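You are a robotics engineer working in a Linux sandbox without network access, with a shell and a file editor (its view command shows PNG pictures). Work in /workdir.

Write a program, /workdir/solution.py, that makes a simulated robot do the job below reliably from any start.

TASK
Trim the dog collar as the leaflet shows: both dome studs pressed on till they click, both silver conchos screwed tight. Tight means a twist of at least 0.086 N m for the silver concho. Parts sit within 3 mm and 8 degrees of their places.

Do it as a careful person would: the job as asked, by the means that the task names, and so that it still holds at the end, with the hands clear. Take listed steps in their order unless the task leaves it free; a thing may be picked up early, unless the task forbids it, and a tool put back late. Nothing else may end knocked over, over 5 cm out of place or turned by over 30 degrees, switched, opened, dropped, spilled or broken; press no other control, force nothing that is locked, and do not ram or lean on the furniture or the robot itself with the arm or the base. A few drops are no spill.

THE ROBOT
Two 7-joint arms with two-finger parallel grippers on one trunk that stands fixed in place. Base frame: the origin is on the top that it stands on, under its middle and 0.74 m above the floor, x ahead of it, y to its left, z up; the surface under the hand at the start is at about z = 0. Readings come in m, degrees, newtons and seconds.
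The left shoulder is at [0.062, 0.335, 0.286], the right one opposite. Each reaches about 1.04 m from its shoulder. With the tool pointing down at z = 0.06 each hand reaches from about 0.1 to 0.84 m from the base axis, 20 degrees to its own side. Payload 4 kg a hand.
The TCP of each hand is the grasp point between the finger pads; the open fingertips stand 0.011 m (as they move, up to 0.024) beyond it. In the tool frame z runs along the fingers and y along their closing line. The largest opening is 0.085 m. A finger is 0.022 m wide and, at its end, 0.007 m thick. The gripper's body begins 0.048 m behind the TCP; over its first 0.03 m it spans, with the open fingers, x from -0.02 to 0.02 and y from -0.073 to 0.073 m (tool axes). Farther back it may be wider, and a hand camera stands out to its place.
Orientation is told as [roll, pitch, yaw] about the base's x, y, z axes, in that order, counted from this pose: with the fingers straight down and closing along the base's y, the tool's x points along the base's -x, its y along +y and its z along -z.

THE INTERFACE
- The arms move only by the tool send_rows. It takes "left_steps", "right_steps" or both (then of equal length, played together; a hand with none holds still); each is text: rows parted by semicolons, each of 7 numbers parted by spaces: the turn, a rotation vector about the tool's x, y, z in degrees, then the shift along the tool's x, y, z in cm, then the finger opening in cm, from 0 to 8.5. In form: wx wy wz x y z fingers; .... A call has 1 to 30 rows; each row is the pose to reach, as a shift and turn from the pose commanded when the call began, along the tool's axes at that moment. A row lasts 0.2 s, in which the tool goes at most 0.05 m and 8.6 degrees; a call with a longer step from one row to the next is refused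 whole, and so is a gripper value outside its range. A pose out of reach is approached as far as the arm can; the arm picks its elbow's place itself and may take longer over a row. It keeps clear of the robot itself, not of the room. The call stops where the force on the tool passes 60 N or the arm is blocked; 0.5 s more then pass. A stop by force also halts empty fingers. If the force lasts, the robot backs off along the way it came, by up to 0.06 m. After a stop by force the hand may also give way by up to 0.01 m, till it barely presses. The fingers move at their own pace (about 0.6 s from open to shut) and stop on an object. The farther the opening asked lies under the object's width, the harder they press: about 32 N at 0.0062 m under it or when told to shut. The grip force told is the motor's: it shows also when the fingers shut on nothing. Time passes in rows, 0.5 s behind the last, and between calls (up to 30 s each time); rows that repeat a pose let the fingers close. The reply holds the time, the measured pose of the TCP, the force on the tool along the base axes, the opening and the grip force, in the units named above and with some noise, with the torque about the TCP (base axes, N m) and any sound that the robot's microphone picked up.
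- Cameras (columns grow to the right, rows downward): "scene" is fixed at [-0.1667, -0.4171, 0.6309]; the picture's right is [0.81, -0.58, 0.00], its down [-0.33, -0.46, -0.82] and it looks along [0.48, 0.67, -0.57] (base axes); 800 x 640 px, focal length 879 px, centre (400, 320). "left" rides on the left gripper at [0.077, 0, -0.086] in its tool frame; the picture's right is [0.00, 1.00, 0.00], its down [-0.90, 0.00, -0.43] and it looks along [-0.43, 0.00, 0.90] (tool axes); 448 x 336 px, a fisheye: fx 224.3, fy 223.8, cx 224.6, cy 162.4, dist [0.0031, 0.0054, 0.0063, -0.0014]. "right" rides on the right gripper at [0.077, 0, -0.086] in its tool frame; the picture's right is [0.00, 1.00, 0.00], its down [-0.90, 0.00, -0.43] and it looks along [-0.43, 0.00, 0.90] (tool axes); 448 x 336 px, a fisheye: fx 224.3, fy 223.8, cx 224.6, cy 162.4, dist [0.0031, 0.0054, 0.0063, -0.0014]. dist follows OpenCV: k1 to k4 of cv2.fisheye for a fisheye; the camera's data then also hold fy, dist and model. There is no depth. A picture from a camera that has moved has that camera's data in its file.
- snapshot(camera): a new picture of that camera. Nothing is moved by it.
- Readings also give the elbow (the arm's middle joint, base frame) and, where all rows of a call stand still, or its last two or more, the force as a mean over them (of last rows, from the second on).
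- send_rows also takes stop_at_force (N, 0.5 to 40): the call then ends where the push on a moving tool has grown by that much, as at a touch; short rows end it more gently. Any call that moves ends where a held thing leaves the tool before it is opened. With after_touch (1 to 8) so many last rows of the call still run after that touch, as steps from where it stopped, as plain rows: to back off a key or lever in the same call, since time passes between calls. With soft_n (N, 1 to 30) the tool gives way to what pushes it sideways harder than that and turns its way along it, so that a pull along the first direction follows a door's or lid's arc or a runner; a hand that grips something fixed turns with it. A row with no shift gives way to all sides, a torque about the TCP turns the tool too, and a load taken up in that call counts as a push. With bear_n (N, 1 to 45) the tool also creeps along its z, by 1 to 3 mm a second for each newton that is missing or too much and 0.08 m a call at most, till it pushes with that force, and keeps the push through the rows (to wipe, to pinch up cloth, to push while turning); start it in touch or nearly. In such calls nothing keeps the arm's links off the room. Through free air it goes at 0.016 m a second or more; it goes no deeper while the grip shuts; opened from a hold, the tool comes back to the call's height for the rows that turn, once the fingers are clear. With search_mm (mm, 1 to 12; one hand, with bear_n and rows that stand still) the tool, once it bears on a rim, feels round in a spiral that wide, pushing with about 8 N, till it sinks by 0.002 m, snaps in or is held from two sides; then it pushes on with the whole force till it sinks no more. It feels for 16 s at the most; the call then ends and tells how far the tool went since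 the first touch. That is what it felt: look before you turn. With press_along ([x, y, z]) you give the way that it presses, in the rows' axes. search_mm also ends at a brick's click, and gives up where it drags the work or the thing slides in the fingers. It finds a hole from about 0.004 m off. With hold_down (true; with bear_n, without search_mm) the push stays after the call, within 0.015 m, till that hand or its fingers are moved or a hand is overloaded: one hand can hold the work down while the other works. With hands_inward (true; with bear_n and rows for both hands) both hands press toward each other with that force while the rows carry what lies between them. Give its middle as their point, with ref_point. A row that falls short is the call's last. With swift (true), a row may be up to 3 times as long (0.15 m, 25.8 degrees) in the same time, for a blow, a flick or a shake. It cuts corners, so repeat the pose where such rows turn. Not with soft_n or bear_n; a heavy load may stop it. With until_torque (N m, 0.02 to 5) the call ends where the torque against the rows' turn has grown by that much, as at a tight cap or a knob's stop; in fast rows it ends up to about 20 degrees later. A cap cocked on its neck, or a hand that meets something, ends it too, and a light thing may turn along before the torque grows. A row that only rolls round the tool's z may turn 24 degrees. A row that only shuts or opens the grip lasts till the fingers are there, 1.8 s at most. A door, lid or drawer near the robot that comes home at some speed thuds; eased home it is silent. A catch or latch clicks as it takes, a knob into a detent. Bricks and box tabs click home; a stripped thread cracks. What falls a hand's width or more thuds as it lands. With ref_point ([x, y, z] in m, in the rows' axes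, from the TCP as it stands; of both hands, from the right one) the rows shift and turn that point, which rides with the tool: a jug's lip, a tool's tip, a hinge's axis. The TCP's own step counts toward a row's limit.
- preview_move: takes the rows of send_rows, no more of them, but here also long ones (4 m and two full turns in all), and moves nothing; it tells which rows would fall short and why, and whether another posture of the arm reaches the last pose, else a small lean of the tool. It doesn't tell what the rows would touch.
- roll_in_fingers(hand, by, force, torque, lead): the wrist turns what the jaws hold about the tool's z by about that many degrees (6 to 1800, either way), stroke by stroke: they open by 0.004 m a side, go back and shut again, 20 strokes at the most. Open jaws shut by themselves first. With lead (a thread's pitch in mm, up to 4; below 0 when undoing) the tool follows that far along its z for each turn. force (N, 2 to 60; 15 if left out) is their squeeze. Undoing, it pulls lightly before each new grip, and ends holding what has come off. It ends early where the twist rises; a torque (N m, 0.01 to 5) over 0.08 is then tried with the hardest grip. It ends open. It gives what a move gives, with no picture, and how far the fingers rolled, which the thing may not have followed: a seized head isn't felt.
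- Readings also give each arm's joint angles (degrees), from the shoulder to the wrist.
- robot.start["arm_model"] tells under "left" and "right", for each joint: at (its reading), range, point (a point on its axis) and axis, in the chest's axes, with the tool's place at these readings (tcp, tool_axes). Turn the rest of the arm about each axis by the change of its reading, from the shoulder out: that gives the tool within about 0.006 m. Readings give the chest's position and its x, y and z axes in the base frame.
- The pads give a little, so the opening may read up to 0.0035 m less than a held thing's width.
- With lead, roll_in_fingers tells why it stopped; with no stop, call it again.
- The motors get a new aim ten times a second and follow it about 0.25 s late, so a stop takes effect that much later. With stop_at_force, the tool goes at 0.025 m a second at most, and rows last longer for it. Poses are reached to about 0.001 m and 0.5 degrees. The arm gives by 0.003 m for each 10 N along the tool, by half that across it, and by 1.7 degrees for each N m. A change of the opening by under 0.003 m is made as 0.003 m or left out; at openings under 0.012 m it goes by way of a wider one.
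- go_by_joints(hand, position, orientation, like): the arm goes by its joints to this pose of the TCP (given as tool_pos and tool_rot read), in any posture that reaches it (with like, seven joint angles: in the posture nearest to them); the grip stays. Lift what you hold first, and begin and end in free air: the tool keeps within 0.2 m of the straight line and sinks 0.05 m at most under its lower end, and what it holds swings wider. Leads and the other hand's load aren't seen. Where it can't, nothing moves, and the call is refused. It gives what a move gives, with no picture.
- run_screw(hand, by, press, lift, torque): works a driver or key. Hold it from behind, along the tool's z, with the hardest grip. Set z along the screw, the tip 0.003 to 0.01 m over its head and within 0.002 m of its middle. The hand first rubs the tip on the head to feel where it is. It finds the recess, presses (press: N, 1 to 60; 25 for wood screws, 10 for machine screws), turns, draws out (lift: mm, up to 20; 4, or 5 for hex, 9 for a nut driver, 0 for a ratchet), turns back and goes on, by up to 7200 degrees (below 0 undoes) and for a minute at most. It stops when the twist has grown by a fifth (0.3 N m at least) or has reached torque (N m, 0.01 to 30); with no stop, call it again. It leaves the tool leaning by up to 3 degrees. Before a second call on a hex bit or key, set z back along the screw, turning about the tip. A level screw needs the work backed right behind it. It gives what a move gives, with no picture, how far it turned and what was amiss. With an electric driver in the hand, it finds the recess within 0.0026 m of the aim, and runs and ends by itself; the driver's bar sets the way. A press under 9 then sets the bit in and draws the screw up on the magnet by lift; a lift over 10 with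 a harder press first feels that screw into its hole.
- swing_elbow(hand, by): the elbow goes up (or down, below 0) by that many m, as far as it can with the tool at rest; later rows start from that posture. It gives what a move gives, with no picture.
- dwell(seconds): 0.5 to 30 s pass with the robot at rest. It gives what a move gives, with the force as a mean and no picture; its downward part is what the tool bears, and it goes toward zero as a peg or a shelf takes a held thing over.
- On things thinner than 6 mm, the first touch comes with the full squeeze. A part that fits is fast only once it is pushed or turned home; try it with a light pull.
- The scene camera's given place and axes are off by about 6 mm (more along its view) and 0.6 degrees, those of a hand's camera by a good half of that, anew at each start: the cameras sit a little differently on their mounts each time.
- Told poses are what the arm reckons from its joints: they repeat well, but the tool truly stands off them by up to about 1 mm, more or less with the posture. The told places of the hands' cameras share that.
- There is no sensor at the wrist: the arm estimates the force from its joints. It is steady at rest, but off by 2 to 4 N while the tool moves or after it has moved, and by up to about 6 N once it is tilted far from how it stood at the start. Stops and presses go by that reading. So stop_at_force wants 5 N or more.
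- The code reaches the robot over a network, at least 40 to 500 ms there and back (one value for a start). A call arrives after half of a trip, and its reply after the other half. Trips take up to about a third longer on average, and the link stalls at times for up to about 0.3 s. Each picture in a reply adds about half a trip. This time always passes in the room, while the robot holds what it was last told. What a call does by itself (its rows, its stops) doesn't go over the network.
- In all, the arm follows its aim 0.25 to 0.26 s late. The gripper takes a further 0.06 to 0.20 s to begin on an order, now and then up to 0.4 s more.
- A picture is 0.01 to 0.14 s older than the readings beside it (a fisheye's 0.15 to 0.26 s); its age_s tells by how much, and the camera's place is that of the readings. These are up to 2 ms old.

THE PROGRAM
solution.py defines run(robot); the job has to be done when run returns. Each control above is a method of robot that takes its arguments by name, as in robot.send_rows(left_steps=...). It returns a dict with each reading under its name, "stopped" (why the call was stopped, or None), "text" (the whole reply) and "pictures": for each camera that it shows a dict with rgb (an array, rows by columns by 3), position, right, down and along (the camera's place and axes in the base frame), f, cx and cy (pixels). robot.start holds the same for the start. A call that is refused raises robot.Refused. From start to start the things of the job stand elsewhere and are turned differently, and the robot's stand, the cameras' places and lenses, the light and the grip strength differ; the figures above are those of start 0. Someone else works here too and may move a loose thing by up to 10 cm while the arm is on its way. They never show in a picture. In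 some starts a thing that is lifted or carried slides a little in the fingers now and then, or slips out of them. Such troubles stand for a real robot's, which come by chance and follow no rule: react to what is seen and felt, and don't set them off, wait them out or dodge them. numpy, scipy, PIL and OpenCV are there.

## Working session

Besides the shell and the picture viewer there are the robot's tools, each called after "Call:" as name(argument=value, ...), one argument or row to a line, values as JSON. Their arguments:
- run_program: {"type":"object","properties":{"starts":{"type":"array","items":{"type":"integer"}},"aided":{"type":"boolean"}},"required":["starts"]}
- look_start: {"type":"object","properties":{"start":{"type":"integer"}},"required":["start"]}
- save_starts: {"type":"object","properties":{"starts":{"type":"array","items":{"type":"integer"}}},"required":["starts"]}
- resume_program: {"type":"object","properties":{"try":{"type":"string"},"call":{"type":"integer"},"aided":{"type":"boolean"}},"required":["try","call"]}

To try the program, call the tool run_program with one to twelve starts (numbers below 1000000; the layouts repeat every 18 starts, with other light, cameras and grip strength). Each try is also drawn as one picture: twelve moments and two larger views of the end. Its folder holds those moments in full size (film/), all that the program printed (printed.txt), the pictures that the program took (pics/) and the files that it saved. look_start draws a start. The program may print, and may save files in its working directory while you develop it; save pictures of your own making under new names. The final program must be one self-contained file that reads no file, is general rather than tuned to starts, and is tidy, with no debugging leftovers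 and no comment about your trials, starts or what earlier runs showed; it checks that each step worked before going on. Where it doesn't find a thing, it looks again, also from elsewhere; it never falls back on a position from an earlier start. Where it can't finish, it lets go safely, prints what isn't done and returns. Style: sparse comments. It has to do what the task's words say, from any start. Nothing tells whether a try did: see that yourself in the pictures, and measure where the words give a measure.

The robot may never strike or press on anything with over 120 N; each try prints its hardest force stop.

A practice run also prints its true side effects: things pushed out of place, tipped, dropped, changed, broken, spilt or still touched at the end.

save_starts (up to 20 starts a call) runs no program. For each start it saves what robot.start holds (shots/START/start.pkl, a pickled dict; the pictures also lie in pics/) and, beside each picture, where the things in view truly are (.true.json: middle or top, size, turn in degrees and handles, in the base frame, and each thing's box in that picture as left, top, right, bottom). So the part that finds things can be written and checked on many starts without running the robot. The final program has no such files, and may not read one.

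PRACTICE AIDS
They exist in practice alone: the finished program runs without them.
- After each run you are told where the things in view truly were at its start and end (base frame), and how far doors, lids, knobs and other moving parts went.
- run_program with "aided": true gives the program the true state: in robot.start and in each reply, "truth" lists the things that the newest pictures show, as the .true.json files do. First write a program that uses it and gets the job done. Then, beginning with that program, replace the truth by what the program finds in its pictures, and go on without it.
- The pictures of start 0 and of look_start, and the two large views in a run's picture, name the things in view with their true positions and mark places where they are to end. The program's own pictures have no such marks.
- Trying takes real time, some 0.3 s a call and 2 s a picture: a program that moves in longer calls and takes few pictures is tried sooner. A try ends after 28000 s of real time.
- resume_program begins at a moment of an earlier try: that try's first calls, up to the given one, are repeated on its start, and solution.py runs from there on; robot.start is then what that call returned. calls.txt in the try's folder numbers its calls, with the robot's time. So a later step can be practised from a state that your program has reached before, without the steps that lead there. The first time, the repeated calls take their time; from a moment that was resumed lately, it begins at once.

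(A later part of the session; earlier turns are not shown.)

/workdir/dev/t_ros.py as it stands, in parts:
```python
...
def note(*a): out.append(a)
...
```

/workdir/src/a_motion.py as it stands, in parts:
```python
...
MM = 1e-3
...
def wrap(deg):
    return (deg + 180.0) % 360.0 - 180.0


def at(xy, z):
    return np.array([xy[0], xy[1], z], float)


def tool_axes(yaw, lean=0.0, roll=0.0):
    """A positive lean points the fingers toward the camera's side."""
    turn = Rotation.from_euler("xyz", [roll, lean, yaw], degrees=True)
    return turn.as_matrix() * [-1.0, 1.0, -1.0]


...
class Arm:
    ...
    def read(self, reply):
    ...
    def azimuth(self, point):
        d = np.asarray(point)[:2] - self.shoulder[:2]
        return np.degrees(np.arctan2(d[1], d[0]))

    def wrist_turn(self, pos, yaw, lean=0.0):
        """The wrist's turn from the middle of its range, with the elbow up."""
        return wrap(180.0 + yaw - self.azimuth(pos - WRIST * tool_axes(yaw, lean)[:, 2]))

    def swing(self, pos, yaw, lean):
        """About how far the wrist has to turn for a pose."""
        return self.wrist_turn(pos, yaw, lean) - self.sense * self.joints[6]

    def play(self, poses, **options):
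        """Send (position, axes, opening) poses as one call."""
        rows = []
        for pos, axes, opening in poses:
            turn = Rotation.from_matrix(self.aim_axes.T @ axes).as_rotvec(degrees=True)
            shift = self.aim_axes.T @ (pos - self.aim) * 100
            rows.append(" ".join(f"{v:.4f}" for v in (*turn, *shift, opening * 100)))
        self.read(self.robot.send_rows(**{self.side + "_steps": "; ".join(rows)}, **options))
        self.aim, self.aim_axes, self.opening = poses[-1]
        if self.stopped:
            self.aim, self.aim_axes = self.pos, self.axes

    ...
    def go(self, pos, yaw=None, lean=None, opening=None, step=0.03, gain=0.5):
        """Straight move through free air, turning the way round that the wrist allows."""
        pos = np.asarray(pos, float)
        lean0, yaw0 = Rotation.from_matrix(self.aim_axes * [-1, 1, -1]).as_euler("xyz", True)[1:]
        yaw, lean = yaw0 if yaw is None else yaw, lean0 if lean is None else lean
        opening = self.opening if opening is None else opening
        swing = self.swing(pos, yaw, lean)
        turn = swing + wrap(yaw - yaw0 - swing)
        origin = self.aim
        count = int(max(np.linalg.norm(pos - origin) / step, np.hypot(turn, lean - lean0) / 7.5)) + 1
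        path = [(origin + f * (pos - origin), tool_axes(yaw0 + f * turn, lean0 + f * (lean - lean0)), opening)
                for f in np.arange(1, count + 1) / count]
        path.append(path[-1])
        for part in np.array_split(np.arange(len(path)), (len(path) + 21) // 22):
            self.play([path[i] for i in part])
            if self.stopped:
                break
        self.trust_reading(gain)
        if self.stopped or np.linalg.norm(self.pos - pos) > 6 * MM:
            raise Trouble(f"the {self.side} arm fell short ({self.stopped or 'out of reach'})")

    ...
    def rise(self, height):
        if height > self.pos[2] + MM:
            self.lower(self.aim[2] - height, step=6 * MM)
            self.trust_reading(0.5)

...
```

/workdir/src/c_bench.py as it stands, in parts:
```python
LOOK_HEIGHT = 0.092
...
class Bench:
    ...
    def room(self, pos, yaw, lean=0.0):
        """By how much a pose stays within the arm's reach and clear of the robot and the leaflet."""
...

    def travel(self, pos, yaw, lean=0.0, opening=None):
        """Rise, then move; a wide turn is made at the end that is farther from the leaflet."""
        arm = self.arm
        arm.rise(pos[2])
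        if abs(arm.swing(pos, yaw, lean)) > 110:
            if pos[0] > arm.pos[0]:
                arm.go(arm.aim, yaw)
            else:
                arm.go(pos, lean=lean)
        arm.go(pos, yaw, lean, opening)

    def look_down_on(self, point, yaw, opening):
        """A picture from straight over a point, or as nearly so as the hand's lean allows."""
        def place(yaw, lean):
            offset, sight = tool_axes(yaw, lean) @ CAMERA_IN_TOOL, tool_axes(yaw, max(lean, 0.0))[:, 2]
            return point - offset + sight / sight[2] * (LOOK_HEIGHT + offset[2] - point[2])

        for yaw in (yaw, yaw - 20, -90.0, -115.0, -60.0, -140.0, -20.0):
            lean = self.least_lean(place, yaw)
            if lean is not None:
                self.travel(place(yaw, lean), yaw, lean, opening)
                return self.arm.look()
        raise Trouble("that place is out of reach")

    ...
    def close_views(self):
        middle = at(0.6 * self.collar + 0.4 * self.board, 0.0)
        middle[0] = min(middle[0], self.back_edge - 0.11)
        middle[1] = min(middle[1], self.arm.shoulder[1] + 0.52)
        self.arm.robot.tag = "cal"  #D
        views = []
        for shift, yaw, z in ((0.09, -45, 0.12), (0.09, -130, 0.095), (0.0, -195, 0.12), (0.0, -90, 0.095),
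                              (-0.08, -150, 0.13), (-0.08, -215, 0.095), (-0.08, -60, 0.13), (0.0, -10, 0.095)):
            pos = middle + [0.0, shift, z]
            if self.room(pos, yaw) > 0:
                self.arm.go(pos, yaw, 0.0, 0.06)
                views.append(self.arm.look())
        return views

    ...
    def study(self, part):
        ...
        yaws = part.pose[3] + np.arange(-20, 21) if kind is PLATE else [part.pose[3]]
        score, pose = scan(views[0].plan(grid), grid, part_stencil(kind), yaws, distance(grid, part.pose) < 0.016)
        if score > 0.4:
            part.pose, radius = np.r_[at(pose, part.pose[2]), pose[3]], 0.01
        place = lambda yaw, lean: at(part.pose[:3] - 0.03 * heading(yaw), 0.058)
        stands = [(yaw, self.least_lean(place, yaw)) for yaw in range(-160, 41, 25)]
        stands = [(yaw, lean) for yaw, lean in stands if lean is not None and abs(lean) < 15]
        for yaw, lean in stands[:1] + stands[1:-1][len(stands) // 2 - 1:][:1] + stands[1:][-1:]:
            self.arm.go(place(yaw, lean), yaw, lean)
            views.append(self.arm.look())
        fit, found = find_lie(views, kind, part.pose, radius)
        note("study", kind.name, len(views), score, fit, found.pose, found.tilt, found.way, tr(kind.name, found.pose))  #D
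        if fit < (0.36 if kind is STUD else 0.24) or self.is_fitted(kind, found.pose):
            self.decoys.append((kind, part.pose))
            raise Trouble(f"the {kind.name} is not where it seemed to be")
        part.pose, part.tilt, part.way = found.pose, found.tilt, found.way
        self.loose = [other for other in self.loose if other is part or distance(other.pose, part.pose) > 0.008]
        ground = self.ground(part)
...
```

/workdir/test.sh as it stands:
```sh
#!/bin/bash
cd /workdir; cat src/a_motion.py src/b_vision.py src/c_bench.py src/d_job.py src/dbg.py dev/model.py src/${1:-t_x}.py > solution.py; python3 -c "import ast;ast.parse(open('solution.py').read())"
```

```bash
cd /workdir && cat src/b_vision.py
```

```text
ANY, BRIGHT, DARK, TEAL = None, np.float32([1, 1, 1]) / 3, np.float32([-1, -1, -1]) / 3, np.float32([-0.6, 0.6, 0])


def soft(x, edge, width):
    return np.clip((x - edge) / width + 0.5, 0.0, 1.0)


def placed(points, pose):
    """Points of a thing that lies at pose = (x, y, z, yaw)."""
    c, s, _ = heading(pose[3])
    return np.asarray(points) @ np.array([[c, s, 0], [-s, c, 0], [0, 0, 1]]) + pose[:3]


def sample(image, uv):
    uv = uv.astype(np.float32)
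    return cv2.remap(image, uv[..., 0], uv[..., 1], cv2.INTER_LINEAR)


class View:
    """A picture of a hand's fisheye camera."""

    def __init__(self, picture, arm):
        self.told_place = picture["position"] + arm.offset
        u, _, vt = np.linalg.svd(np.array([picture[k] for k in ("right", "down", "along")], float).T)
        self.told_axes = u @ vt
        self.focal = np.array([picture["f"], picture["fy"]])
        self.centre = np.array([picture["cx"], picture["cy"]])
        self.dist = np.array(picture["dist"])
        self.tool_pos, self.tool_axes = arm.pos, arm.axes
        self.correct(arm.mount)
        rgb = cv2.GaussianBlur(np.asarray(picture["rgb"], np.float32), (0, 0), 0.6)
        self.clear = self.unhidden(rgb.shape, arm.width)
        tone = np.log(rgb + 8.0)
        seen = tone[self.clear > 0]
        self.tone = tone - np.median(seen[seen[:, 2] >= np.median(seen[:, 2])], axis=0)
        fine, coarse = (cv2.GaussianBlur(self.tone.mean(-1), (0, 0), s) for s in (0.8, 2.5))
        self.busy = cv2.GaussianBlur(cv2.dilate(abs(fine - coarse), np.ones((5, 5), np.uint8)), (0, 0), 1.0)
        ring = [np.roll(fine, np.round(4.5 * heading(a)[:2]).astype(int), (0, 1)) for a in range(0, 360, 30)]
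        self.pit = cv2.dilate(np.sort(ring, axis=0)[3] - fine, np.ones((3, 3), np.uint8))
        blue, square = cv2.GaussianBlur(self.tone[..., 2], (0, 0), 0.8), np.ones((7, 7), np.uint8)
        self.glint = soft(cv2.morphologyEx(blue, cv2.MORPH_TOPHAT, square), 0.16, 0.16) * cv2.erode(self.clear, square)

    def correct(self, mount):
        self.place = self.told_place + self.told_axes @ mount[:3]
        self.axes = self.told_axes @ Rotation.from_rotvec(mount[3:]).as_matrix()

    def project(self, points):
        q = (np.asarray(points) - self.place) @ self.axes
        r = np.hypot(q[..., 0], q[..., 1]) + 1e-12
        t = np.arctan2(r, q[..., 2])
        k, t2 = self.dist, t * t
        bent = t * (1 + t2 * (k[0] + t2 * (k[1] + t2 * (k[2] + t2 * k[3]))))
        return q[..., :2] * (bent / r)[..., None] * self.focal + self.centre

    def unhidden(self, shape, width):
        """Mask of the pixels that neither the gripper nor the lens rim covers."""
        mask = np.zeros(shape[:2], np.uint8)
        cv2.circle(mask, tuple(int(c) for c in self.centre), int(1.07 * self.focal[0]), 1, -1)
        mask[:3], mask[:, :3], mask[:, -3:] = 0, 0, 0
        w, tip = width / 2, finger_reach(width)
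        pad = [(0.012, w, w + 0.010, tip + MM), (0.012, w, w + 0.016, tip - 0.040)]
        link = [(0.014, w + 0.002, w + 0.024, tip - 0.033), (0.014, 0.008, 0.08, -0.075)]
        body = [(0.016, 0.0, 0.02, -0.052), (0.016, 0.0, 0.02, -0.085)]
        for piece in (pad, link, body):
            for side in (-1, 1):
                corners = [(a, side * y, z) for x, y0, y1, z in piece for a in (-x, x) for y in (y0, y1)]
                uv = self.project(np.array(corners) @ self.tool_axes.T + self.tool_pos)
                cv2.fillConvexPoly(mask, cv2.convexHull(np.round(uv).astype(np.int32)), 0)
        return mask.astype(np.float32)

    def hide(self, corners):
        """Leave out what a convex solid covers."""
        cover = np.zeros(self.clear.shape, np.uint8)
        cv2.fillConvexPoly(cover, cv2.convexHull(np.round(self.project(corners)).astype(np.int32)), 1)
        self.clear = self.clear * (1 - cv2.dilate(cover, np.ones((9, 9), np.uint8)))

    def plan(self, grid):
        """Colour classes at these points of the room."""
        uv = self.project(grid)
        tone, seen = sample(self.tone, uv), sample(self.clear, uv) > 0.99
        light = tone.mean(-1)
        red, yellow = tone[..., 0] - tone[..., 1], tone[..., 1] - tone[..., 2]
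        golden = soft(yellow - 1.2 * red, 0.24, 0.16) * soft(yellow, 0.33, 0.15) * soft(red, -0.1, 0.1)
        leather = soft(red - yellow, 0.08, 0.08) * soft(red, 0.13, 0.08) * soft(-light, 0.3, 0.3)
        grey = soft(-np.hypot(red, yellow), -0.22, 0.12) * soft(light, -1.2, 0.3)
        classes = dict(
            seen=np.ones_like(light), brass=golden, leather=leather, teal=soft(-red, 0.3, 0.2),
            wood=soft(red + yellow, 0.28, 0.15) * soft(red, 0.11, 0.08) * (1 - golden) * (1 - leather),
            grey=grey, bench=grey * soft(-sample(self.busy, uv), -0.06, 0.06),
            silver=5 * grey * soft(light, -0.15, 0.3) * sample(self.glint, uv))
        return {name: (layer * seen).astype(np.float32) for name, layer in classes.items()}

    def outline(self, corners):
        """Points on the silhouette of a convex solid and their outward normals in the picture."""
        rays = corners - self.place
        flat = (rays[:, :2] / -rays[:, 2:]).astype(np.float32)
        hull = cv2.convexHull(flat, clockwise=False, returnPoints=False)[:, 0]
        ring, flat = corners[np.r_[hull, hull[0]]], flat[np.r_[hull, hull[0]]]
        run = np.r_[0, np.cumsum(np.linalg.norm(np.diff(flat, axis=0), axis=1))]
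        count = int(np.clip(run[-1] * self.focal[0] / 2.5, 12, 160))
        marks = (np.arange(count) + 0.5) / count * run[-1]
        along = lambda s: np.stack([np.interp(s, run, c, period=run[-1]) for c in ring.T], -1)
        tangent = self.project(along(marks + 0.002)) - self.project(along(marks - 0.002))
        tangent /= np.linalg.norm(tangent, axis=1, keepdims=True) + 1e-9
        return along(marks), tangent[:, ::-1] * [-1, 1]

    def contrast(self, uv, normals, tint):
        """Strength of an edge across the normals, for an inside of this tint."""
        step = sample(self.tone, uv - 0.8 * normals) - sample(self.tone, uv + 0.8 * normals)
        strength = np.linalg.norm(step, axis=-1) / 1.5 if tint is ANY else step @ tint
        return strength * (sample(self.clear, uv) > 0.99)

    def edges(self, points, normals, tint, search):
        """Shift an outline by up to search pixels to where it fits; then find each point's edge."""
        uv = self.project(points)
        if search:
            span = np.arange(-search, search + 0.1, 1.0)
            shifts = np.stack(np.meshgrid(span, span), -1).reshape(-1, 2)
            shifts = shifts[np.linalg.norm(shifts, axis=1) <= search + 0.5]
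            strength = self.contrast(uv + shifts[:, None], normals, tint)
            score = np.sqrt(np.clip(strength, 0, 0.6) + 0.01).mean(1)
            uv = uv + shifts[np.argmax(score - 0.01 * (shifts ** 2).sum(1) / search ** 2)]
        steps = np.arange(-2.5, 2.6, 0.5)
        strength = self.contrast(uv[:, None] + steps[:, None] * normals[:, None], normals[:, None], tint)
        peak = np.argmax(strength * np.exp(-steps ** 2 / 12), axis=1).clip(1, len(steps) - 2)
        rows = np.arange(len(uv))
        a, b, c = (strength[rows, peak + k] for k in (-1, 0, 1))
        fine = (0.5 * (a - c) / np.minimum(a - 2 * b + c, -1e-6)).clip(-1, 1)
        good = (b > 0.05) & (abs(peak - 5) < 4) & (a != 0) & (c != 0)
        return uv + (steps[peak] + 0.5 * fine)[:, None] * normals, good, sample(self.clear, uv[None])[0] > 0.99


def turned(profile, x=0.0):
    """A solid of revolution from (radius, height) pairs in mm."""
    return np.array([r * heading(a) + [x, 0, z] for r, z in profile for a in range(0, 360, 10)]) * MM


def slab(x0, x1, half, z0, z1, round_=0.5):
    """A box with rounded corners, in mm."""
    rim = [heading(a) * round_ + [x1 - round_ if abs(a) < 90 else x0 + round_, np.sign(a) * (half - round_), 0]
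           for a in np.arange(-175, 180, 10)]
    return np.array([p + z * UP for p in rim for z in (z0, z1)]) * MM


@dataclass(eq=False)
class Kind:
    """A sort of part, in mm; the heights of its face, its wall and the gripping fingertips count from its foot."""
    name: str
    colour: str
    size: tuple
    width: float
    face: float
    wall: float
    tips: float
    post_top: float
    seat: float
    solid: np.ndarray
    rim: np.ndarray = None
    tint: np.ndarray = ANY

    def __post_init__(self):
        self.rim = self.solid if self.rim is None else self.rim
        self.height = self.solid[:, 2].max() / MM
        self.domed = bool(self.height > 5)


STRAP_TOP, BOARD_TOP, PEDESTAL_TOP = 4.3, 8.0, 17.0
BRASS_POST, STEEL_POST = 27.0, 76.0
PLATE = Kind("plate", "brass", (72, 22), 22.0, 2.4, 2.4, -2.8, 12.0, 4.6, slab(-36, 36, 11, 0, 2.4, 3.5))
STUD = Kind("stud", "brass", (11, 11), 13.0, 5.0, 5.5, 0.7, 12.0, 7.4,
            turned([(6.3, 0), (6.3, 5.5), (5.4, 7.8), (3.2, 9.4), (0.5, 10)]))
ROSETTE = Kind("rosette", "teal", (29, 29), 36.0, 4.0, 4.0, -2.8, 13.0, 4.5, turned([(17.2, 0), (17.2, 4)]), tint=TEAL)
CONCHO = Kind("concho", "silver", (19, 19), 22.5, 10.0, 5.3, 0.7, 13.0, 8.5,
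              turned([(12.9, 0), (12.9, 5.3), (3, 11)]), rim=turned([(12.9, 5.3)]))
KINDS = (PLATE, STUD, ROSETTE, CONCHO)

BUCKLE = slab(-216, -120, 23, 0, 11)
BARE_COLLAR = {"strap": (slab(-183, 209, 16, 0, STRAP_TOP, 15), DARK)}
BARE_COLLAR.update({("rivet", x): (turned([(4.3, 9.0)], x), BRIGHT) for x in (-167, -149)})
BARE_COLLAR.update({("post", x): (turned([(2, STRAP_TOP), (2, 11.3), (1.2, 12.3)], x), BRIGHT)
                    for x in (-STEEL_POST, -BRASS_POST, BRASS_POST, STEEL_POST)})
BOARD = {"board": (slab(-222.5, 222.5, 30, 0, BOARD_TOP), ANY)}
BOARD_PLACES = np.array([-192.5, -127.5, -74.5, 2.5, 79.5, 135.5, 197.5]) * MM
BOARD_SOLIDS = [BOARD["board"][0]] + [slab(x - 2.5, x + 2.5, 13, 0, PEDESTAL_TOP) for x in (-15.5, 20.5)]
BOARD_SOLIDS += [turned([(r, PEDESTAL_TOP)], x / MM) for x, r in zip(BOARD_PLACES, (10, 10, 5, 0, 5, 10, 10)) if r]
COLLAR_STENCIL = [("leather", -183, 209, 14, 2.0), ("leather", -210, 235, 27, -1.0),
                  ("leather", -183, 209, 20, 1.0), ("seen", -183, 209, 14, -0.5),
                  ("brass", -40, 66, 11, 2.0), ("teal", -94, 120, 14, 2.0)]
BOARD_STENCIL = [("wood", -222, 222, 28, 2.0), ("wood", -245, 245, 46, -1.0),
                 ("wood", -226, 226, 34, 1.0), ("seen", -222, 222, 28, -0.5)]


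class Fit:
    """Edge points of a thing's solids in one picture, and the pose that explains them."""

    def __init__(self, view, solids, pose):
        self.view, self.solids, self.pose = view, solids, np.array(pose, float)

    def observe(self, search, names=None):
        self.support, self.found = {}, []
        for name, (corners, tint) in self.solids.items():
            if names and name not in names:
                continue
            points, normals = self.view.outline(placed(corners, self.pose))
            uv, good, seen = self.view.edges(points, normals, tint, search)
            if seen.sum() < 8 or seen.mean() < 0.2:
                continue
            self.support[name] = good.sum() / seen.sum()
            if good.sum() >= max(7, 0.4 * seen.sum()):
                local = placed(points - self.pose[:3], [0, 0, 0, -self.pose[3]])
                closed = max(0.0, 1 - 2.5 * np.linalg.norm(normals[good].mean(0)))
                self.found.append((local[good], normals[good], uv[good], closed))
        return self

    def misses(self, pose):
        """Pixel errors; blur makes a shape look larger or smaller, so that part is left out."""
        errors = [np.zeros(1)]
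        for local, normals, uv, closed in self.found:
            error = ((self.view.project(placed(local, pose)) - uv) * normals).sum(1)
            errors.append((error - closed * error.mean()) * min(1.0, np.sqrt(40 / len(error))))
        return np.concatenate(errors)

    def refine(self, searches, spread, names=None):
        """Observe and solve in turn; spread is how far it may be off along, across, up and in yaw."""
        for search in searches:
            start = self.observe(search, names).pose
            moved = lambda x: np.r_[placed((x * spread)[:3], start), start[3] + x[3] * spread[3]]
            cost = lambda x: np.r_[self.misses(moved(x)), 0.5 * x]
            self.pose = moved(least_squares(cost, np.zeros(4), loss="soft_l1", f_scale=0.5).x)
        return self

    def slide(self, span):
        """Shift the pose along the strap to where the things on it fit best."""
        steps = np.arange(-span, span, 0.5 * MM)[:, None, None] * heading(self.pose[3])
        score = -0.03 * np.linspace(-1, 1, len(steps)) ** 2
        for name, (corners, tint) in self.solids.items():
            if name != "strap":
                points, normals = self.view.outline(placed(corners, self.pose))
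                strength = self.view.contrast(self.view.project(points + steps), normals, tint)
                score += np.sqrt(np.clip(strength, 0, 0.6) + 0.01).mean(1)
        self.pose[:3] += steps[np.argmax(score), 0]
        return self

    def quality(self):
        return np.mean(list(self.support.values())) if self.support else 0.0


def fit_strap(view, pose):
    return Fit(view, BARE_COLLAR, pose).refine((8, 2), [0.0, 3 * MM, 0.2 * MM, 2.0], ["strap"])


def fit_collar(view, solids, pose, height=0.5 * MM):
    fit = Fit(view, solids, pose).refine((8, 2), [0.0, 3 * MM, height / 3, 2.0], ["strap"])
    return fit.slide(0.015).refine((1.5 + height / MM, 2, 0), [2 * MM, 2 * MM, height, 1.0])


def fit_part(view, kind, pose, search=6):
    fit = Fit(view, {"rim": (kind.rim, kind.tint)}, pose)
    return fit.refine((search, 2, 0), [10 * MM, 10 * MM, 0.0, 5.0 * (kind is PLATE)])


def floor_grid(middle, half, z, pixel):
    x, y = (np.arange(-round(h / pixel), round(h / pixel) + 1) * pixel for h in half)
    x, y = np.meshgrid(x + middle[0], y + middle[1], indexing="ij")
    return np.stack([x, y, np.full_like(x, z)], -1)


def distance(grid, a, b=None):
    """From each cell to a point, or to the stretch between two points, in plan."""
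    offsets, run = grid[..., :2] - a[:2], np.zeros(2) if b is None else b[:2] - a[:2]
    share = np.clip(offsets @ run / (run @ run + 1e-12), 0, 1)
    return np.linalg.norm(offsets - share[..., None] * run, axis=-1)


def heights(grid, solids):
    relief, pixel = np.zeros(grid.shape[:2], np.float32), grid[1, 0, 0] - grid[0, 0, 0]
    for corners in sorted(solids, key=lambda c: c[:, 2].max()):
        cells = np.round((corners - grid[0, 0])[:, [1, 0]] / pixel).astype(np.int32, order="C")
        cv2.fillConvexPoly(relief, cv2.convexHull(cells), float(corners[:, 2].max()))
    return relief


def merged(views, grid, power=6):
    """Colour classes from several pictures, the steepest view weighing most."""
    total, weights = {}, 1e-12
    for view in views:
        layers = view.plan(grid)
        rays = grid - view.place
        weight = layers["seen"] * (rays[..., 2] ** 2 / (rays ** 2).sum(-1)) ** power
        weights = weights + weight
        for name, layer in layers.items():
            total[name] = total.get(name, 0) + weight * layer
    return {name: (layer / weights).astype(np.float32) for name, layer in total.items()}


def match(layers, grid, stencil, yaw):
    """How well a stencil of (class, x0, x1, half width, weight) boxes in mm fits at each cell."""
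    pixel = grid[1, 0, 0] - grid[0, 0, 0]
    size = max(np.hypot(max(-x0, x1), half) for _, x0, x1, half, _ in stencil) * MM
    cells = floor_grid((0, 0), (size, size), 0.0, pixel)
    _, x0, x1, half, weight = stencil[0]
    ideal = weight * (x1 - x0) * 2 * half * (MM / pixel) ** 2
    u, v = cells @ heading(yaw), abs(cells @ heading(yaw + 90))
    kernels = {}
    for name, x0, x1, half, weight in stencil:
        box = soft(u, x0 * MM, pixel) * soft(-u, -x1 * MM, pixel) * soft(-v, -half * MM, pixel)
        kernels[name] = kernels.get(name, 0) + weight * box
    return sum(cv2.filter2D(layers[name], -1, k, borderType=cv2.BORDER_CONSTANT) for name, k in kernels.items()) / ideal


def scan(layers, grid, stencil, yaws, allowed=True):
    """Score and pose of the best match."""
    best = (-np.inf, None)
    for yaw in yaws:
        score = match(layers, grid, stencil, yaw) * allowed
        cell = np.unravel_index(np.argmax(score), score.shape)
        if score[cell] > best[0]:
            best = (score[cell], np.r_[grid[cell], yaw])
    return best


def find_bar(views, stencil, z):
    """A long thing anywhere on the bench; its yaw lies between -180 and 0."""
    middle, yaws = (0.3, 0.15), np.arange(-180, 0, 4)
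    for half, pixel in (((0.35, 0.65), 4 * MM), ((0.26, 0.26), 2 * MM)):
        grid = floor_grid(middle, half, z * MM, pixel)
        score, pose = scan(merged(views, grid), grid, stencil, yaws)
        middle, yaws = pose[:2], pose[3] + np.arange(-3, 3.1, 0.5)
    return score, pose * [1, 1, 0, 1]


def part_stencil(kind):
    a, b = np.array(kind.size) / 2
    inner, outer = (0.2 * b + 1, 0.6 * b + 5)
    return [(kind.colour, -a, a, b, 1.0), (kind.colour, -a - outer, a + outer, b + outer, -0.5),
            (kind.colour, -a - inner, a + inner, b + inner, 0.5)]


def sweep(view, kind, guess, cells, fill):
    """The cell at which a round part's outline and colour fit best."""
    points, normals = view.outline(placed(kind.rim, guess))
    shifts = (cells - guess[:3]) * [1, 1, 0]
    strength = view.contrast(view.project(points + shifts[:, None]), normals, kind.tint)
    score = np.sqrt(np.clip(strength, 0, 0.25)).mean(1) * fill
    return 2 * score.max(), guess + np.r_[shifts[np.argmax(score)], 0]


def measure_part(view, kind, guess, radius):
    """The pose of a part near a guess, or None."""
    grid = floor_grid(guess, (radius + 0.06,) * 2, guess[2] + kind.face * MM, MM)
    layers, near = view.plan(grid), distance(grid, guess) < radius
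    yaws = guess[3] + np.arange(-30, 31, 3) if kind is PLATE else [guess[3]]
    score, pose = scan(layers, grid, part_stencil(kind), yaws, near)
    if kind is CONCHO or (kind is STUD and score < 0.4):
        half = 0.35 * kind.width
        fill = match(layers, grid, [("grey" if kind is CONCHO else "brass", -half, half, half, 1.0)], 0.0)
        score, pose = sweep(view, kind, guess, grid[near], fill[near])
    fit = fit_part(view, kind, np.r_[at(pose, guess[2]), pose[3]], 3)
    note("part", kind.name, score, [round(float(v), 2) for v in fit.support.values()], fit.pose, fit.pose - guess)  #D
    return fit.pose if score > 0.4 and fit.quality() > 0.6 else None


@dataclass(eq=False)
class Part:
    """A loose part at pose, then tilted about its middle toward the heading way."""
    kind: Kind
    pose: np.ndarray
    tilt: float = 0.0
    way: float = 0.0
    on_peg: bool = False

    def turn(self):
        return Rotation.from_rotvec(np.radians(self.tilt) * heading(self.way + 90)).as_matrix()

    def corners(self):
        return self.locate(self.kind.solid)

    def locate(self, points):
        middle = self.kind.height / 2 * MM * UP
        return placed(points - middle, [0, 0, 0, self.pose[3]]) @ self.turn().T + self.pose[:3] + middle


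def likeness(views, part, shifts):
    """How well the part's outline, the hole in its foot and its glints fit the pictures at each shift."""
    kind, total = part.kind, 0.0
    corners, foot = part.corners(), part.locate(np.zeros(3))
    middle = corners.mean(0)
    for view in views:
        points, normals = view.outline(corners)
        moves = (view.project(middle + shifts) - view.project(middle))[:, None]
        uv = view.project(points) + moves
        total += np.sqrt(np.clip(view.contrast(uv, normals, kind.tint), 0, 0.3)).mean(1)
        facing = part.turn()[:, 2] @ (foot - view.place) / np.linalg.norm(foot - view.place)
        if kind.domed and 0.35 < facing < 0.95:
            total += 0.3 * (np.clip(sample(view.pit, view.project(foot) + moves)[:, 0], 0.1, 0.7) - 0.3)
        if kind is CONCHO:
            haze = cv2.blur(view.glint, (5, 5))
            total += (0.1 * sample(haze, uv - 7 * normals) - sample(haze, uv + 3 * normals)).mean(1)
    return (total / len(views) + 0.02 * (part.tilt % 180 == 0) * kind.domed) * (corners[:, 2].min() + shifts[:, 2] > -MM)


def find_lie(views, kind, guess, radius):
    """Score and pose of a part that may lie any way up."""
    def best(pose, lies, half, step):
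        shifts = np.stack(np.meshgrid(*(np.arange(-h, h + 0.01, step) for h in half)), -1).reshape(-1, 3) * MM
        found = []
        for lie in lies:
            scores = likeness(views, Part(kind, pose, *lie), shifts)
            found.append((scores.max(), Part(kind, pose + np.r_[shifts[np.argmax(scores)], 0], *lie)))
        return sorted(found, key=lambda pair: -pair[0])

    flat = [(0, 0), (180, 0)][:1 + kind.domed]
    tilted = [(tilt, way) for tilt in ((28, 90, 118) if kind.domed else (10, 22)) for way in range(0, 360, 30)]
    start, half = np.r_[at(guess, 0.0095), guess[3]], (radius / MM, radius / MM, 10)
    fine = []
    for _, part in best(start, flat, half, 1.25) + best(start, tilted, half, 1.25)[:5]:
        near = [(part.tilt + a, part.way + b) for a in (-5, 0, 5) for b in (-15, -7, 0, 7, 15)]
        fine += best(part.pose, near if part.tilt % 180 else [(part.tilt, 0)], (1.2, 1.2, 1.2), 0.4)[:1]
    note("lies", [(round(float(s), 3), p.tilt, p.way) for s, p in fine[:5]])  #D
    return max(fine, key=lambda pair: pair[0])


def calibrate(views, things, mount):
    """Poses of (solids, pose) things seen from many sides, and the camera's mount if not yet known."""
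    free = not mount.any()
    spread = np.r_[[5 * MM * free] * 3, [0.007 * free] * 3, [10 * MM, 10 * MM, 0.0, 2.0] * len(things)]
    poses = lambda x: (x * spread)[6:].reshape(-1, 4) + [pose for _, pose in things]
    x = np.zeros(len(spread))

    def cost(x):
        for view in views:
            view.correct(mount + (x * spread)[:6])
        now = poses(x)
        return np.concatenate([0.3 * x] + [fit.misses(now[k]) for k, fit in fits])

    for search in (12, 8, 3, 0):
        fits = [(k, Fit(view, things[k][0], pose).observe(search))
                for view in views for k, pose in enumerate(poses(x))]
        x = least_squares(cost, x, loss="soft_l1", f_scale=0.4, max_nfev=12).x
        error = np.median(abs(cost(x)))
    return mount + (x * spread)[:6], poses(x), error
```

```bash
cd /workdir && cat src/dbg.py src/t_fault.py; cat dev/sum.py dev/calls.py; ls runs | tail -8; grep -nE "TROUBLE|study|set down|DROP|FITTED|seek|hover" runs/033_start10/notes.txt | cut -c1-220
```

```text
# ---- development logging ----
import pickle as _pk, time as _time
LOG=[]; CALLS=[]; TRUTH={}
class Spy:
    def __init__(s,r): s.r=r; s.start=r.start; s.Refused=r.Refused; s.n=0; s.tag=''; s.truth=r.start.get('truth'); s.t=0
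    def __getattr__(s,name):
        f=getattr(s.r,name)
        def g(**kw):
            rep=f(**kw); s.n+=1
            if 'truth' in rep: s.truth=rep['truth']
            if rep.get('time_s'): s.t=rep['time_s']
            CALLS.append((s.n,name,s.tag,kw,{k:v for k,v in rep.items() if k!='pictures'}))
            return rep
        return g
_look=Arm.look
def _l(self):
    pic=self.robot.snapshot(camera=self.side)["pictures"][self.side]
    LOG.append(dict(tag=self.robot.tag,n=self.robot.n,pic=pic,pos=self.pos,axes=self.axes,width=self.width,mount=self.mount.copy(),offset=self.offset.copy(),truth=self.robot.truth,side=self.side))
    return View(pic,self)
Arm.look=_l
def dump():
    _pk.dump(LOG,open('views.pkl','wb')); _pk.dump(CALLS,open('calls.pkl','wb'))
ROBOT=[]
def _f(v):
    if isinstance(v,np.ndarray):
        w=v*1e3
        if len(v)==4: w[3]=v[3]
        return '['+' '.join(f'{x:.2f}'.rstrip('0').rstrip('.') if abs(x)<10 else f'{x:.1f}' for x in w)+']'
    if isinstance(v,(float,np.floating)): return f'{v:.4f}' if abs(v)<.1 else f'{v:.2f}'
    return str(v)
_NOTES=open('notes.txt','w')
def note(*a):
    r=ROBOT[0]; print(f'#{r.n} v{len(LOG)-1} t{r.t:.0f}',*[_f(v) for v in a],file=_NOTES,flush=True)
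def tr(name,p,arm=None):
    T=[t for t in ROBOT[0].truth or [] if t['name'].endswith(name)]
    if not T: return ''
    t=min(T,key=lambda t:np.linalg.norm(np.array(t['centre'][:2])-p[:2]))
    d=np.array([*t['centre'][:2],t['foot_top_z'][0]])-p[:3]*[1,1,arm is not None]
    if arm: d=arm.axes.T@d
    return f"TRUE{_f(d)} y{t['yaw']:.0f} tilt{t['tilt']}"

_carry, _bring = Job.carry, Job.bring_over
FAULT = dict(rng=None, n={})
def bring(self, x):
    arm, bench, hold = self.arm, self.bench, self.hold
    if FAULT['rng'] is None: FAULT['rng'] = np.random.default_rng(int(bench.collar[0] * 1e7))
    rng, key = FAULT['rng'], (hold.kind.name, x)
    FAULT['n'][key] = FAULT['n'].get(key, 0) + 1
    if FAULT['n'][key] == 1 and rng.random() < P_DROP[hold.kind.name]:
        f = rng.choice([rng.uniform(0, 1), rng.uniform(0, 1), rng.uniform(0.1, .45), 1.0])
        point = self.foot() + f * (bench.on_collar(x) - self.foot()) + rng.normal(0, .002, 3)
        self.carry(point, arm.yaw if f < .9 or hold.kind is not PLATE else wrap(bench.collar[3] - hold.twist))
        lean = rng.choice([0, 50, 62]) if hold.kind.domed and .1 < f < .9 else 0
        pos = at(point - tool_axes(-90., lean) @ hold.foot, arm.pos[2] + .004)
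        if lean and bench.room(pos, -90., lean) > 0 and point[1] > bench.board[1] - .14: arm.go(pos, -90., lean)
        arm.fingers((hold.grip.width + 10) * MM); arm.fingers(0.0)
        note('INJECT', key, f, lean, self.foot())
        arm.rise(.07); arm.go(arm.aim, lean=0.)
        raise Trouble('injected')
    return _bring(self, x)
Job.bring_over = bring
P_DROP = dict(plate=1, stud=1, rosette=.6, concho=1)
Job.screw_tight = lambda self, x: note('top', self.feel_top(CONCHO, x) * 1e3)
import sys,glob,re,os
for d in sorted(glob.glob(f'/workdir/runs/{sys.argv[1]}*')):
    if not os.path.exists(d+'/notes.txt'): continue
    L=open(d+'/notes.txt').read().split('\n')
    pat=sys.argv[2] if len(sys.argv)>2 else 'TROUBLE|screwed|slid|shift'
    print('==',os.path.basename(d))
    for l in L:
        if re.search(pat,l): print('  ',l[:190])
import sys,pickle,numpy as np
C=pickle.load(open(f'/workdir/runs/{sys.argv[1]}/calls.pkl','rb'))
a,b=int(sys.argv[2]),int(sys.argv[3])
for n,name,tag,kw,r in C:
    if a<=n<=b:
        if name=='snapshot': print(n,'snap',tag); continue
        rows=kw.get('right_steps','').split(';')
        last=' '.join(f'{float(v):.2f}' for v in rows[-1].split()) if rows[0] else ''
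        print(n,f"t{r['time_s']:.0f}",name[:4],len(rows),last,{k:v for k,v in kw.items() if k not in('right_steps','press_along')},'->',np.round(np.array(r['right_tool_pos'])*1e3,1),r['right_tool_rot'],'F',r['right_force'],'Tz',r['right_torque'][2],'w',r['right_gripper_width'],r['stopped'] or '')
030_start6
031_start13
031_start6
032_start104
032_start107
032_start113
033_start10
033_start9
15:#35 v12 t66 hover -91.09 0.0000 22.00 0.0000 False 1.00 [-0.37 -0.53]
18:#48 v12 t85 TROUBLE injected
29:#72 v22 t127 seek plate 0.90 [252.0 92.7 4.4 -70.0]
33:#82 v27 t147 study plate 4 0.93 0.45 [252.0 93.5 4.95 -73.0] 27 15 TRUE[0 -0.55 0] y-73 tilt22
34:#86 v28 t155 hover 17.00 0.0000 72.00 -0.0000 False 1.00 [0.02 -0.31]
36:#99 v29 t174 set down [296.0 105.4 0] 17.10 0.0000 [295.8 105.6 7.13] 0.0028 0.0017
38:#110 v33 t196 study plate 4 0.94 0.42 [295.2 106.7 -0.5 -73.9] 0 0 TRUE[-0.23 -0.65 0] y-73 tilt0
40:#116 v35 t208 hover -73.69 0.0000 22.00 0.0000 True 1.00 [-0.13 -0.29]
48:#144 v37 t258 FITTED plate 0.0000 TRUE[-0.14 -0.89 5] y-73 tilt0
52:#151 v40 t265 hover -90.99 0.0000 13.00 0.0001 False 1.00 [0.06 1.28]
55:#165 v40 t287 TROUBLE injected
67:#189 v50 t328 seek stud 0.79 [277.5 55.1 7 -90.0]
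71:#199 v55 t346 study stud 4 0.94 0.59 [278.1 55.1 0.3 -90.0] 180 0 
72:#203 v56 t353 hover -0.99 -30.00 13.00 180.00 False 1.00 [-0.52 0.23]
74:#217 v57 t378 set down [298.3 93.0 0] -65.00 55.00 [298.8 93.4 14.1] 0.0013 0.0013
76:#228 v61 t399 study stud 4 0.75 0.51 [299.4 87.4 1.6 -154.4] 90 113 TRUE[-0.35 -0.36 0] y26 tilt90
77:#232 v62 t408 hover -67.00 -16.00 13.00 90.00 False 1.00 [0.18 0.18]
79:#245 v63 t428 set down [299.8 91.8 0] -65.00 55.00 [299.5 92.0 14.2] 0.0013 0.0013
81:#256 v67 t449 study stud 4 0.80 0.55 [304.1 81.5 1.15 -152.4] 0 0 TRUE[-0.13 -0.52 0] y99 tilt0
83:#262 v69 t460 hover -90.99 0.0000 13.00 0.0001 False 1.00 [0.85 -0.82]
93:#291 v71 t510 FITTED stud 27.00 TRUE[0.2 0.04 7] y117 tilt0
97:#301 v76 t526 study stud 4 0.90 0.45 [378.0 268.6 17.4 -91.0] 0 0 TRUE[-1 -0.58 17.0] y89 tilt0
99:#308 v78 t539 hover -90.99 0.0000 13.00 0.0001 False 1.00 [-0.43 1.49]
102:#323 v78 t563 TROUBLE injected
114:#347 v88 t604 seek stud 0.0858 [207.0 266.6 7 -90.0]
118:#357 v93 t623 study stud 4 0.31 0.48 [238.3 118.4 5.3 -90.7] 0 0 TRUE[-0.25 -0.38 4] y90 tilt21
120:#365 v95 t639 hover -120.98 0.0000 13.00 0.0001 False 0.96 [-0.36 -1.56]
130:#395 v97 t691 FITTED stud -27.00 TRUE[-0.3 -0.16 7] y139 tilt0
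134:#402 v100 t698 hover -90.98 0.0000 36.00 0.0000 False 1.00 [0.15 -0.37]
142:#426 v102 t739 FITTED rosette 76.00 TRUE[-0.46 -1.12 5] y-73 tilt0
146:#433 v105 t747 hover -105.98 14.00 36.00 0.0000 False 1.00 [-0.73 0.45]
149:#446 v105 t768 TROUBLE injected
162:#470 v115 t810 seek rosette 0.93 [364.5 365.8 16.0 -90.0]
166:#478 v119 t825 study rosette 3 0.93 0.44 [364.1 365.4 13.2 -90.0] 10 225 TRUE[-0.1 -1.35 7] y-91 tilt14
167:#482 v119 t835 TROUBLE the right arm fell short (out of reach)
180:#505 v129 t875 seek rosette 0.93 [364.5 365.5 16.0 -90.0]
184:#513 v133 t890 study rosette 3 0.93 0.44 [364.5 365.5 12.4 -90.0] 10 233 TRUE[-0.5 -1.54 7] y-91 tilt14
185:#517 v133 t900 TROUBLE the right arm fell short (out of reach)
198:#540 v143 t939 seek rosette 0.93 [364.5 365.6 16.0 -90.0]
202:#548 v147 t954 study rosette 3 0.93 0.44 [364.1 364.8 12.8 -90.0] 10 233 TRUE[-0.1 -0.76 7] y-91 tilt14
203:#552 v147 t963 TROUBLE the right arm fell short (out of reach)
216:#575 v157 t1003 seek rosette 0.93 [364.5 365.6 16.0 -90.0]
220:#583 v161 t1018 study rosette 3 0.93 0.44 [364.5 365.2 13.2 -90.0] 10 240 TRUE[-0.5 -1.21 7] y-91 tilt14
221:#587 v161 t1027 TROUBLE the right arm fell short (out of reach)
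```

```bash
cd /workdir && python3 dev/calls.py 033_start10 468 486 | cut -c1-230; grep -nE "TROUBLE|study|set down|INJECT|FITTED|seek|hover|top " runs/033_start9/notes.txt | cut -c1-170
```

```text
468 snap cal
469 t810 send 8 0.07 0.09 -50.00 6.93 3.99 3.48 6.00 {} -> [293.3 126.6  94.2] [-0.4, 0.0, -10.2] F [-0.3, 1.2, -1.7] Tz -0.08 w 0.0604 
470 snap cal
471 t816 send 10 -0.18 0.11 63.29 4.57 -5.56 0.29 6.00 {} -> [238.7  79.7  91.8] [-0.1, 0.4, -73.3] F [-0.1, 1.2, -2.3] Tz -0.25 w 0.0604 
472 snap place rosette
473 t819 send 10 -0.08 -0.19 16.65 16.41 18.05 0.05 5.00 {} -> [363.9 289.1  91.6] [-0.1, -0.2, -90.0] F [1.1, 1.2, -2.3] Tz -0.16 w 0.0505 
474 snap study rosette
475 t823 send 16 -11.12 -8.41 -104.55 6.91 -2.86 3.38 5.00 {} -> [334.8 357.4  57.8] [-0.1, -12.2, 15.2] F [-0.1, 0.6, -2.5] Tz 0.0 w 0.0505 
476 snap study rosette
477 t825 send 5 -3.97 5.99 -24.60 -0.31 -1.25 0.07 5.00 {} -> [342.  346.3  57.7] [0.4, -6.2, 39.9] F [-0.7, -0.2, -1.8] Tz 0.07 w 0.0505 
478 snap study rosette
479 t829 send 7 0.00 0.00 0.00 -0.36 0.01 -3.38 5.00 {} -> [342.  346.6  91.7] [0.4, -6.2, 39.8] F [0.5, 0.0, -2.0] Tz -0.22 w 0.0505 
480 t832 send 12 9.64 -0.23 87.25 0.00 0.00 0.00 5.00 {} -> [341.  344.8  91.5] [0.1, -6.4, -14.7] F [0.4, 0.6, -2.9] Tz -0.14 w 0.0505 
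481 t834 send 11 7.83 0.00 72.70 0.00 0.00 0.00 5.00 {} -> [339.7 342.9  91.5] [0.6, -6.5, -22.3] F [0.0, -0.3, -2.2] Tz -0.24 w 0.0505 
482 t835 send 15 -2.58 11.67 98.98 -1.34 2.60 0.16 4.90 {} -> [340.6 342.2  90.5] [0.7, -5.6, -25.7] F [0.8, -0.1, -2.6] Tz -0.12 w 0.0505 
483 t836 send 2 0.00 0.00 0.00 -0.01 0.00 -0.07 4.90 {} -> [340.7 341.8  91. ] [0.7, -5.6, -25.6] F [-0.1, 1.2, -2.3] Tz -0.18 w 0.0505 
484 t838 send 2 0.00 0.00 0.00 -0.03 -0.03 -0.05 5.85 {} -> [340.6 341.6  92.4] [0.8, -5.6, -25.6] F [-0.2, 1.3, -1.5] Tz -0.22 w 0.0584 
485 t840 send 11 0.00 0.00 0.00 -0.57 0.07 -5.77 5.85 {} -> [339.1 339.4 121.1] [1.2, -5.7, -25.7] F [-1.2, 0.5, -2.3] Tz -0.37 w 0.0584 
486 t844 send 10 0.91 5.75 -5.64 -9.33 -33.40 -8.68 8.50 {} -> [269.8  -0.5 209. ] [0.1, 0.1, -20.1] F [-0.9, 0.0, -2.4] Tz 0.04 w 0.0851 
15:#35 v12 t61 hover -91.85 0.0000 22.00 0.0000 False 1.00 [-0.38 -1.08]
17:#46 v12 t76 INJECT ('plate', 0.0) 0.41 0 [300.7 63.5 26.9]
18:#48 v12 t78 TROUBLE injected
29:#72 v22 t116 seek plate 0.88 [301.5 63.2 4.4 -90.0]
33:#83 v27 t136 study plate 4 0.94 0.48 [301.1 62.7 -0.9 -91.0] 0 0 TRUE[-1.1 -0.71 0] y-90 tilt0
35:#90 v29 t150 hover -90.48 0.0000 22.00 0.0000 True 1.00 [-0.35 -0.86]
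43:#113 v31 t186 FITTED plate 0.0000 TRUE[-1.79 -1.38 5] y-113 tilt0
47:#120 v34 t193 hover -91.74 0.0000 13.00 0.0001 False 0.90 [-0.2 1.37]
49:#131 v34 t207 INJECT ('stud', 27.0) 0.0021 0 [377.5 -0.85 25.4]
50:#133 v34 t209 TROUBLE injected
62:#157 v44 t247 seek stud 0.73 [421.5 -34.2 7 -90.0]
66:#168 v49 t265 study stud 4 0.84 0.56 [423.5 -35.0 0.75 -90.0] 0 0 TRUE[-0.5 -0.97 0] y140 tilt0
68:#174 v51 t272 hover -16.71 0.0000 13.00 0.0001 False 1.00 [0.55 -0.31]
78:#202 v53 t319 FITTED stud 27.00 TRUE[-0.5 -0.2 7] y44 tilt0
82:#212 v58 t333 study stud 4 0.88 0.47 [379.7 155.1 17.0 -91.7] 0 0 TRUE[-0.66 -1.14 17.0] y88 tilt0
84:#219 v60 t345 hover -91.71 0.0000 13.00 0.0001 False 0.97 [-0.31 0.52]
86:#230 v60 t359 INJECT ('stud', -27.0) 0.21 0 [342.9 137.4 32.5]
87:#232 v60 t361 TROUBLE injected
99:#256 v70 t399 seek stud 0.84 [331.5 138.2 7 -90.0]
103:#267 v75 t419 study stud 4 0.91 0.60 [331.5 137.8 -0.1 -90.0] 180 0 TRUE[-1.5 -0.79 0] y92 tilt180
104:#271 v76 t426 hover -1.81 -30.00 13.00 180.00 False 0.98 [0.33 -0.38]
106:#284 v77 t446 set down [301.7 113.6 0] -65.00 55.00 [302.2 113.1 14.1] 0.0014 0.0014
108:#295 v81 t466 study stud 4 0.79 0.52 [305.8 108.0 1.2 -153.2] 90 113 TRUE[-0.78 -0.98 -1] y25 tilt90
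109:#299 v82 t474 hover -67.00 -16.00 13.00 90.00 False 1.00 [-0.56 -0.24]
111:#312 v83 t492 set down [304.0 107.9 0] -65.00 55.00 [304.0 107.7 13.2] 0.0012 0.0012
113:#323 v87 t512 study stud 4 0.83 0.55 [308.6 98.3 0.35 -151.1] 0 0 TRUE[-0.6 -0.32 0] y11 tilt0
115:#330 v89 t523 hover -91.81 0.0000 13.00 0.0001 False 1.00 [-0.56 -0.47]
126:#362 v91 t575 FITTED stud -27.00 TRUE[-0.65 0.68 7] y-8 tilt0
130:#369 v94 t583 hover -91.81 0.0000 36.00 0.0000 False 1.00 [-0.25 0.1]
132:#380 v94 t597 INJECT ('rosette', 76.0) 0.25 0 [321.1 -51.2 34.7]
133:#382 v94 t600 TROUBLE injected
145:#406 v104 t637 seek rosette 0.91 [324.0 -50.8 6 -90.0]
149:#417 v109 t658 study rosette 4 0.92 0.41 [325.0 -52.2 0.35 -90.0] 0 0 TRUE[-1 -0.8 0] y-92 tilt0
151:#425 v111 t672 hover 178.23 0.0000 36.00 0.0000 True 0.98 [-0.49 0.09]
159:#450 v113 t714 FITTED rosette 76.00 TRUE[-0.72 -1.46 5] y-22 tilt0
163:#460 v118 t727 study rosette 4 0.91 0.45 [382.7 273.3 17.4 -91.8] 0 0 TRUE[-0.66 -1.26 17.0] y-92 tilt0
165:#467 v120 t739 hover -91.77 0.0000 36.00 0.0000 False 1.00 [0.05 -0.11]
173:#490 v122 t775 FITTED rosette -76.00 TRUE[-1.59 -0.72 5] y-113 tilt0
177:#497 v125 t783 hover -91.77 0.0000 22.50 0.0001 False 0.93 [-0.41 -2.6]
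179:#508 v125 t798 INJECT ('concho', 76.0) 1.00 0 [161.9 -35.3 23.4]
180:#510 v125 t801 TROUBLE injected
194:#534 v135 t838 seek concho 1.29 [163.5 -38.8 12.0 -90.0]
197:#540 v136 t853 top 2.86
198:#540 v136 t853 FITTED concho 76.00 TRUE[-0.83 -0.4 12.0] y89 tilt0
202:#551 v141 t870 study concho 4 0.70 0.49 [381.6 208.1 17.4 -91.7] 0 0 TRUE[-0.62 -1.07 17.0] y88 tilt0
204:#558 v143 t883 hover -91.74 0.0000 22.50 0.0001 False 0.86 [0.18 -0.6]
206:#570 v143 t900 INJECT ('concho', -76.0) 1.00 0 [219.5 107.6 24.1]
207:#572 v143 t902 TROUBLE injected
221:#596 v153 t940 seek concho 0.91 [219.0 106.6 12.0 -90.0]
225:#607 v158 t959 study concho 4 0.19 0.48 [219.3 112.4 11.6 -90.0] 23 113 TRUE[-0.35 -1.37 8] y88 tilt17
226:#612 v159 t973 hover -67.00 0.0000 22.50 23.00 False 1.00 [-0.23 0.36]
228:#625 v160 t990 set down [165.6 138.1 0] -65.00 23.00 [165.7 138.3 8.21] 0.0013 0.0013
230:#636 v164 t1009 study concho 4 0.39 0.43 [167.7 136.1 0.35 -88.0] 0 0 TRUE[-0.7 -0.13 0] y100 tilt0
232:#643 v166 t1025 hover -91.74 0.0000 22.50 0.0001 False 0.90 [-0.46 -1.26]
239:#669 v168 t1065 top 3.06
240:#669 v168 t1065 FITTED concho -76.00 TRUE[-1.54 -1.35 12.0] y80 tilt0
```

```bash
cd /workdir && python3 - <<'E'
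import re
p='src/a_motion.py'; s=open(p).read()
old=s[s.index("    def swing(self"):s.index("    def play(self")]
new='''    def way_to(self, pos, yaw, lean, step=0.03):
        """Poses along a straight move that turns the way round that the wrist allows."""
        lean0, yaw0 = Rotation.from_matrix(self.aim_axes * [-1, 1, -1]).as_euler("xyz", True)[1:]
        yaw, lean = yaw0 if yaw is None else yaw, lean0 if lean is None else lean
        swing = self.wrist_turn(pos, yaw, lean) - self.sense * self.joints[6]
        turn = swing + wrap(yaw - yaw0 - swing)
        count = int(max(np.linalg.norm(pos - self.aim) / step, np.hypot(turn, lean - lean0) / 7.5)) + 1
        return [(self.aim + f * (pos - self.aim), yaw0 + f * turn, lean0 + f * (lean - lean0))
                for f in np.arange(1, count + 1) / count]

'''
s=s.replace(old,new)
old=s[s.index('        """Straight move through free air'):s.index("        path.append(path[-1])")]
new='''        """Straight move through free air."""
        pos, opening = np.asarray(pos, float), self.opening if opening is None else opening
        path = [(place, tool_axes(*angles), opening) for place, *angles in self.way_to(pos, yaw, lean, step)]
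'''
s=s.replace(old,new)
open(p,'w').write(s)
p='src/c_bench.py'; s=open(p).read()
old=s[s.index("    def travel(self"):s.index("    def look_down_on")]
new='''    def middle(self, z):
        """A point between the collar and the board at which the hand can turn freely."""
        x, y = 0.6 * self.collar[:2] + 0.4 * self.board[:2]
        return np.array([min(x, self.back_edge - 0.11), min(y, self.arm.shoulder[1] + 0.52), z])

    def travel(self, pos, yaw, lean=0.0, opening=None):
        """Rise, then move; where the straight way leaves no room, the hand turns over the bench's middle."""
        arm = self.arm
        arm.rise(pos[2])
        rooms = [self.room(*pose) for pose in arm.way_to(pos, yaw, lean)]
        if min(rooms) < min(rooms[0], rooms[-1], 0.0) - 5 * MM:
            note("detour", min(rooms))  #D
            hub = self.middle(max(arm.aim[2], LOOK_HEIGHT))
            arm.rise(hub[2])
            for end, facing in ((arm.pos, arm.yaw), (pos, yaw)):
                arm.go(hub, facing + arm.azimuth(hub) - arm.azimuth(end), 0.0)
            arm.go(at(pos, hub[2]), yaw, lean)
        arm.go(pos, yaw, lean, opening)

'''
s=s.replace(old,new)
old=s[s.index("        middle = at(0.6 * self.collar"):s.index('        self.arm.robot.tag = "cal"')]
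s=s.replace(old,"")
s=s.replace("            pos = middle + [0.0, shift, z]\n","            pos = self.middle(z) + [0.0, shift, 0.0]\n")
open(p,'w').write(s)
E
grep -n "swing" src/*.py; ./test.sh t_fault; sed -n '/def close_views/,/return views/p' src/c_bench.py
```

```text
src/a_motion.py:82:        swing = self.wrist_turn(pos, yaw, lean) - self.sense * self.joints[6]
src/a_motion.py:83:        turn = swing + wrap(yaw - yaw0 - swing)
    def close_views(self):
        self.arm.robot.tag = "cal"  #D
        views = []
        for shift, yaw, z in ((0.09, -45, 0.12), (0.09, -130, 0.095), (0.0, -195, 0.12), (0.0, -90, 0.095),
                              (-0.08, -150, 0.13), (-0.08, -215, 0.095), (-0.08, -60, 0.13), (0.0, -10, 0.095)):
            pos = self.middle(z) + [0.0, shift, 0.0]
            if self.room(pos, yaw) > 0:
                self.arm.go(pos, yaw, 0.0, 0.06)
                views.append(self.arm.look())
        return views
```

```bash
cd /workdir && sed -i 's/            self.arm.go(place(yaw, lean), yaw, lean)\n//' src/c_bench.py && python3 - <<'E'
p='/workdir/src/c_bench.py'; s=open(p).read()
s=s.replace("            self.arm.go(place(yaw, lean), yaw, lean)\n","            self.travel(place(yaw, lean), yaw, lean)\n")
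open(p,'w').write(s)
E
./test.sh t_fault
```

```text
(no output)
```

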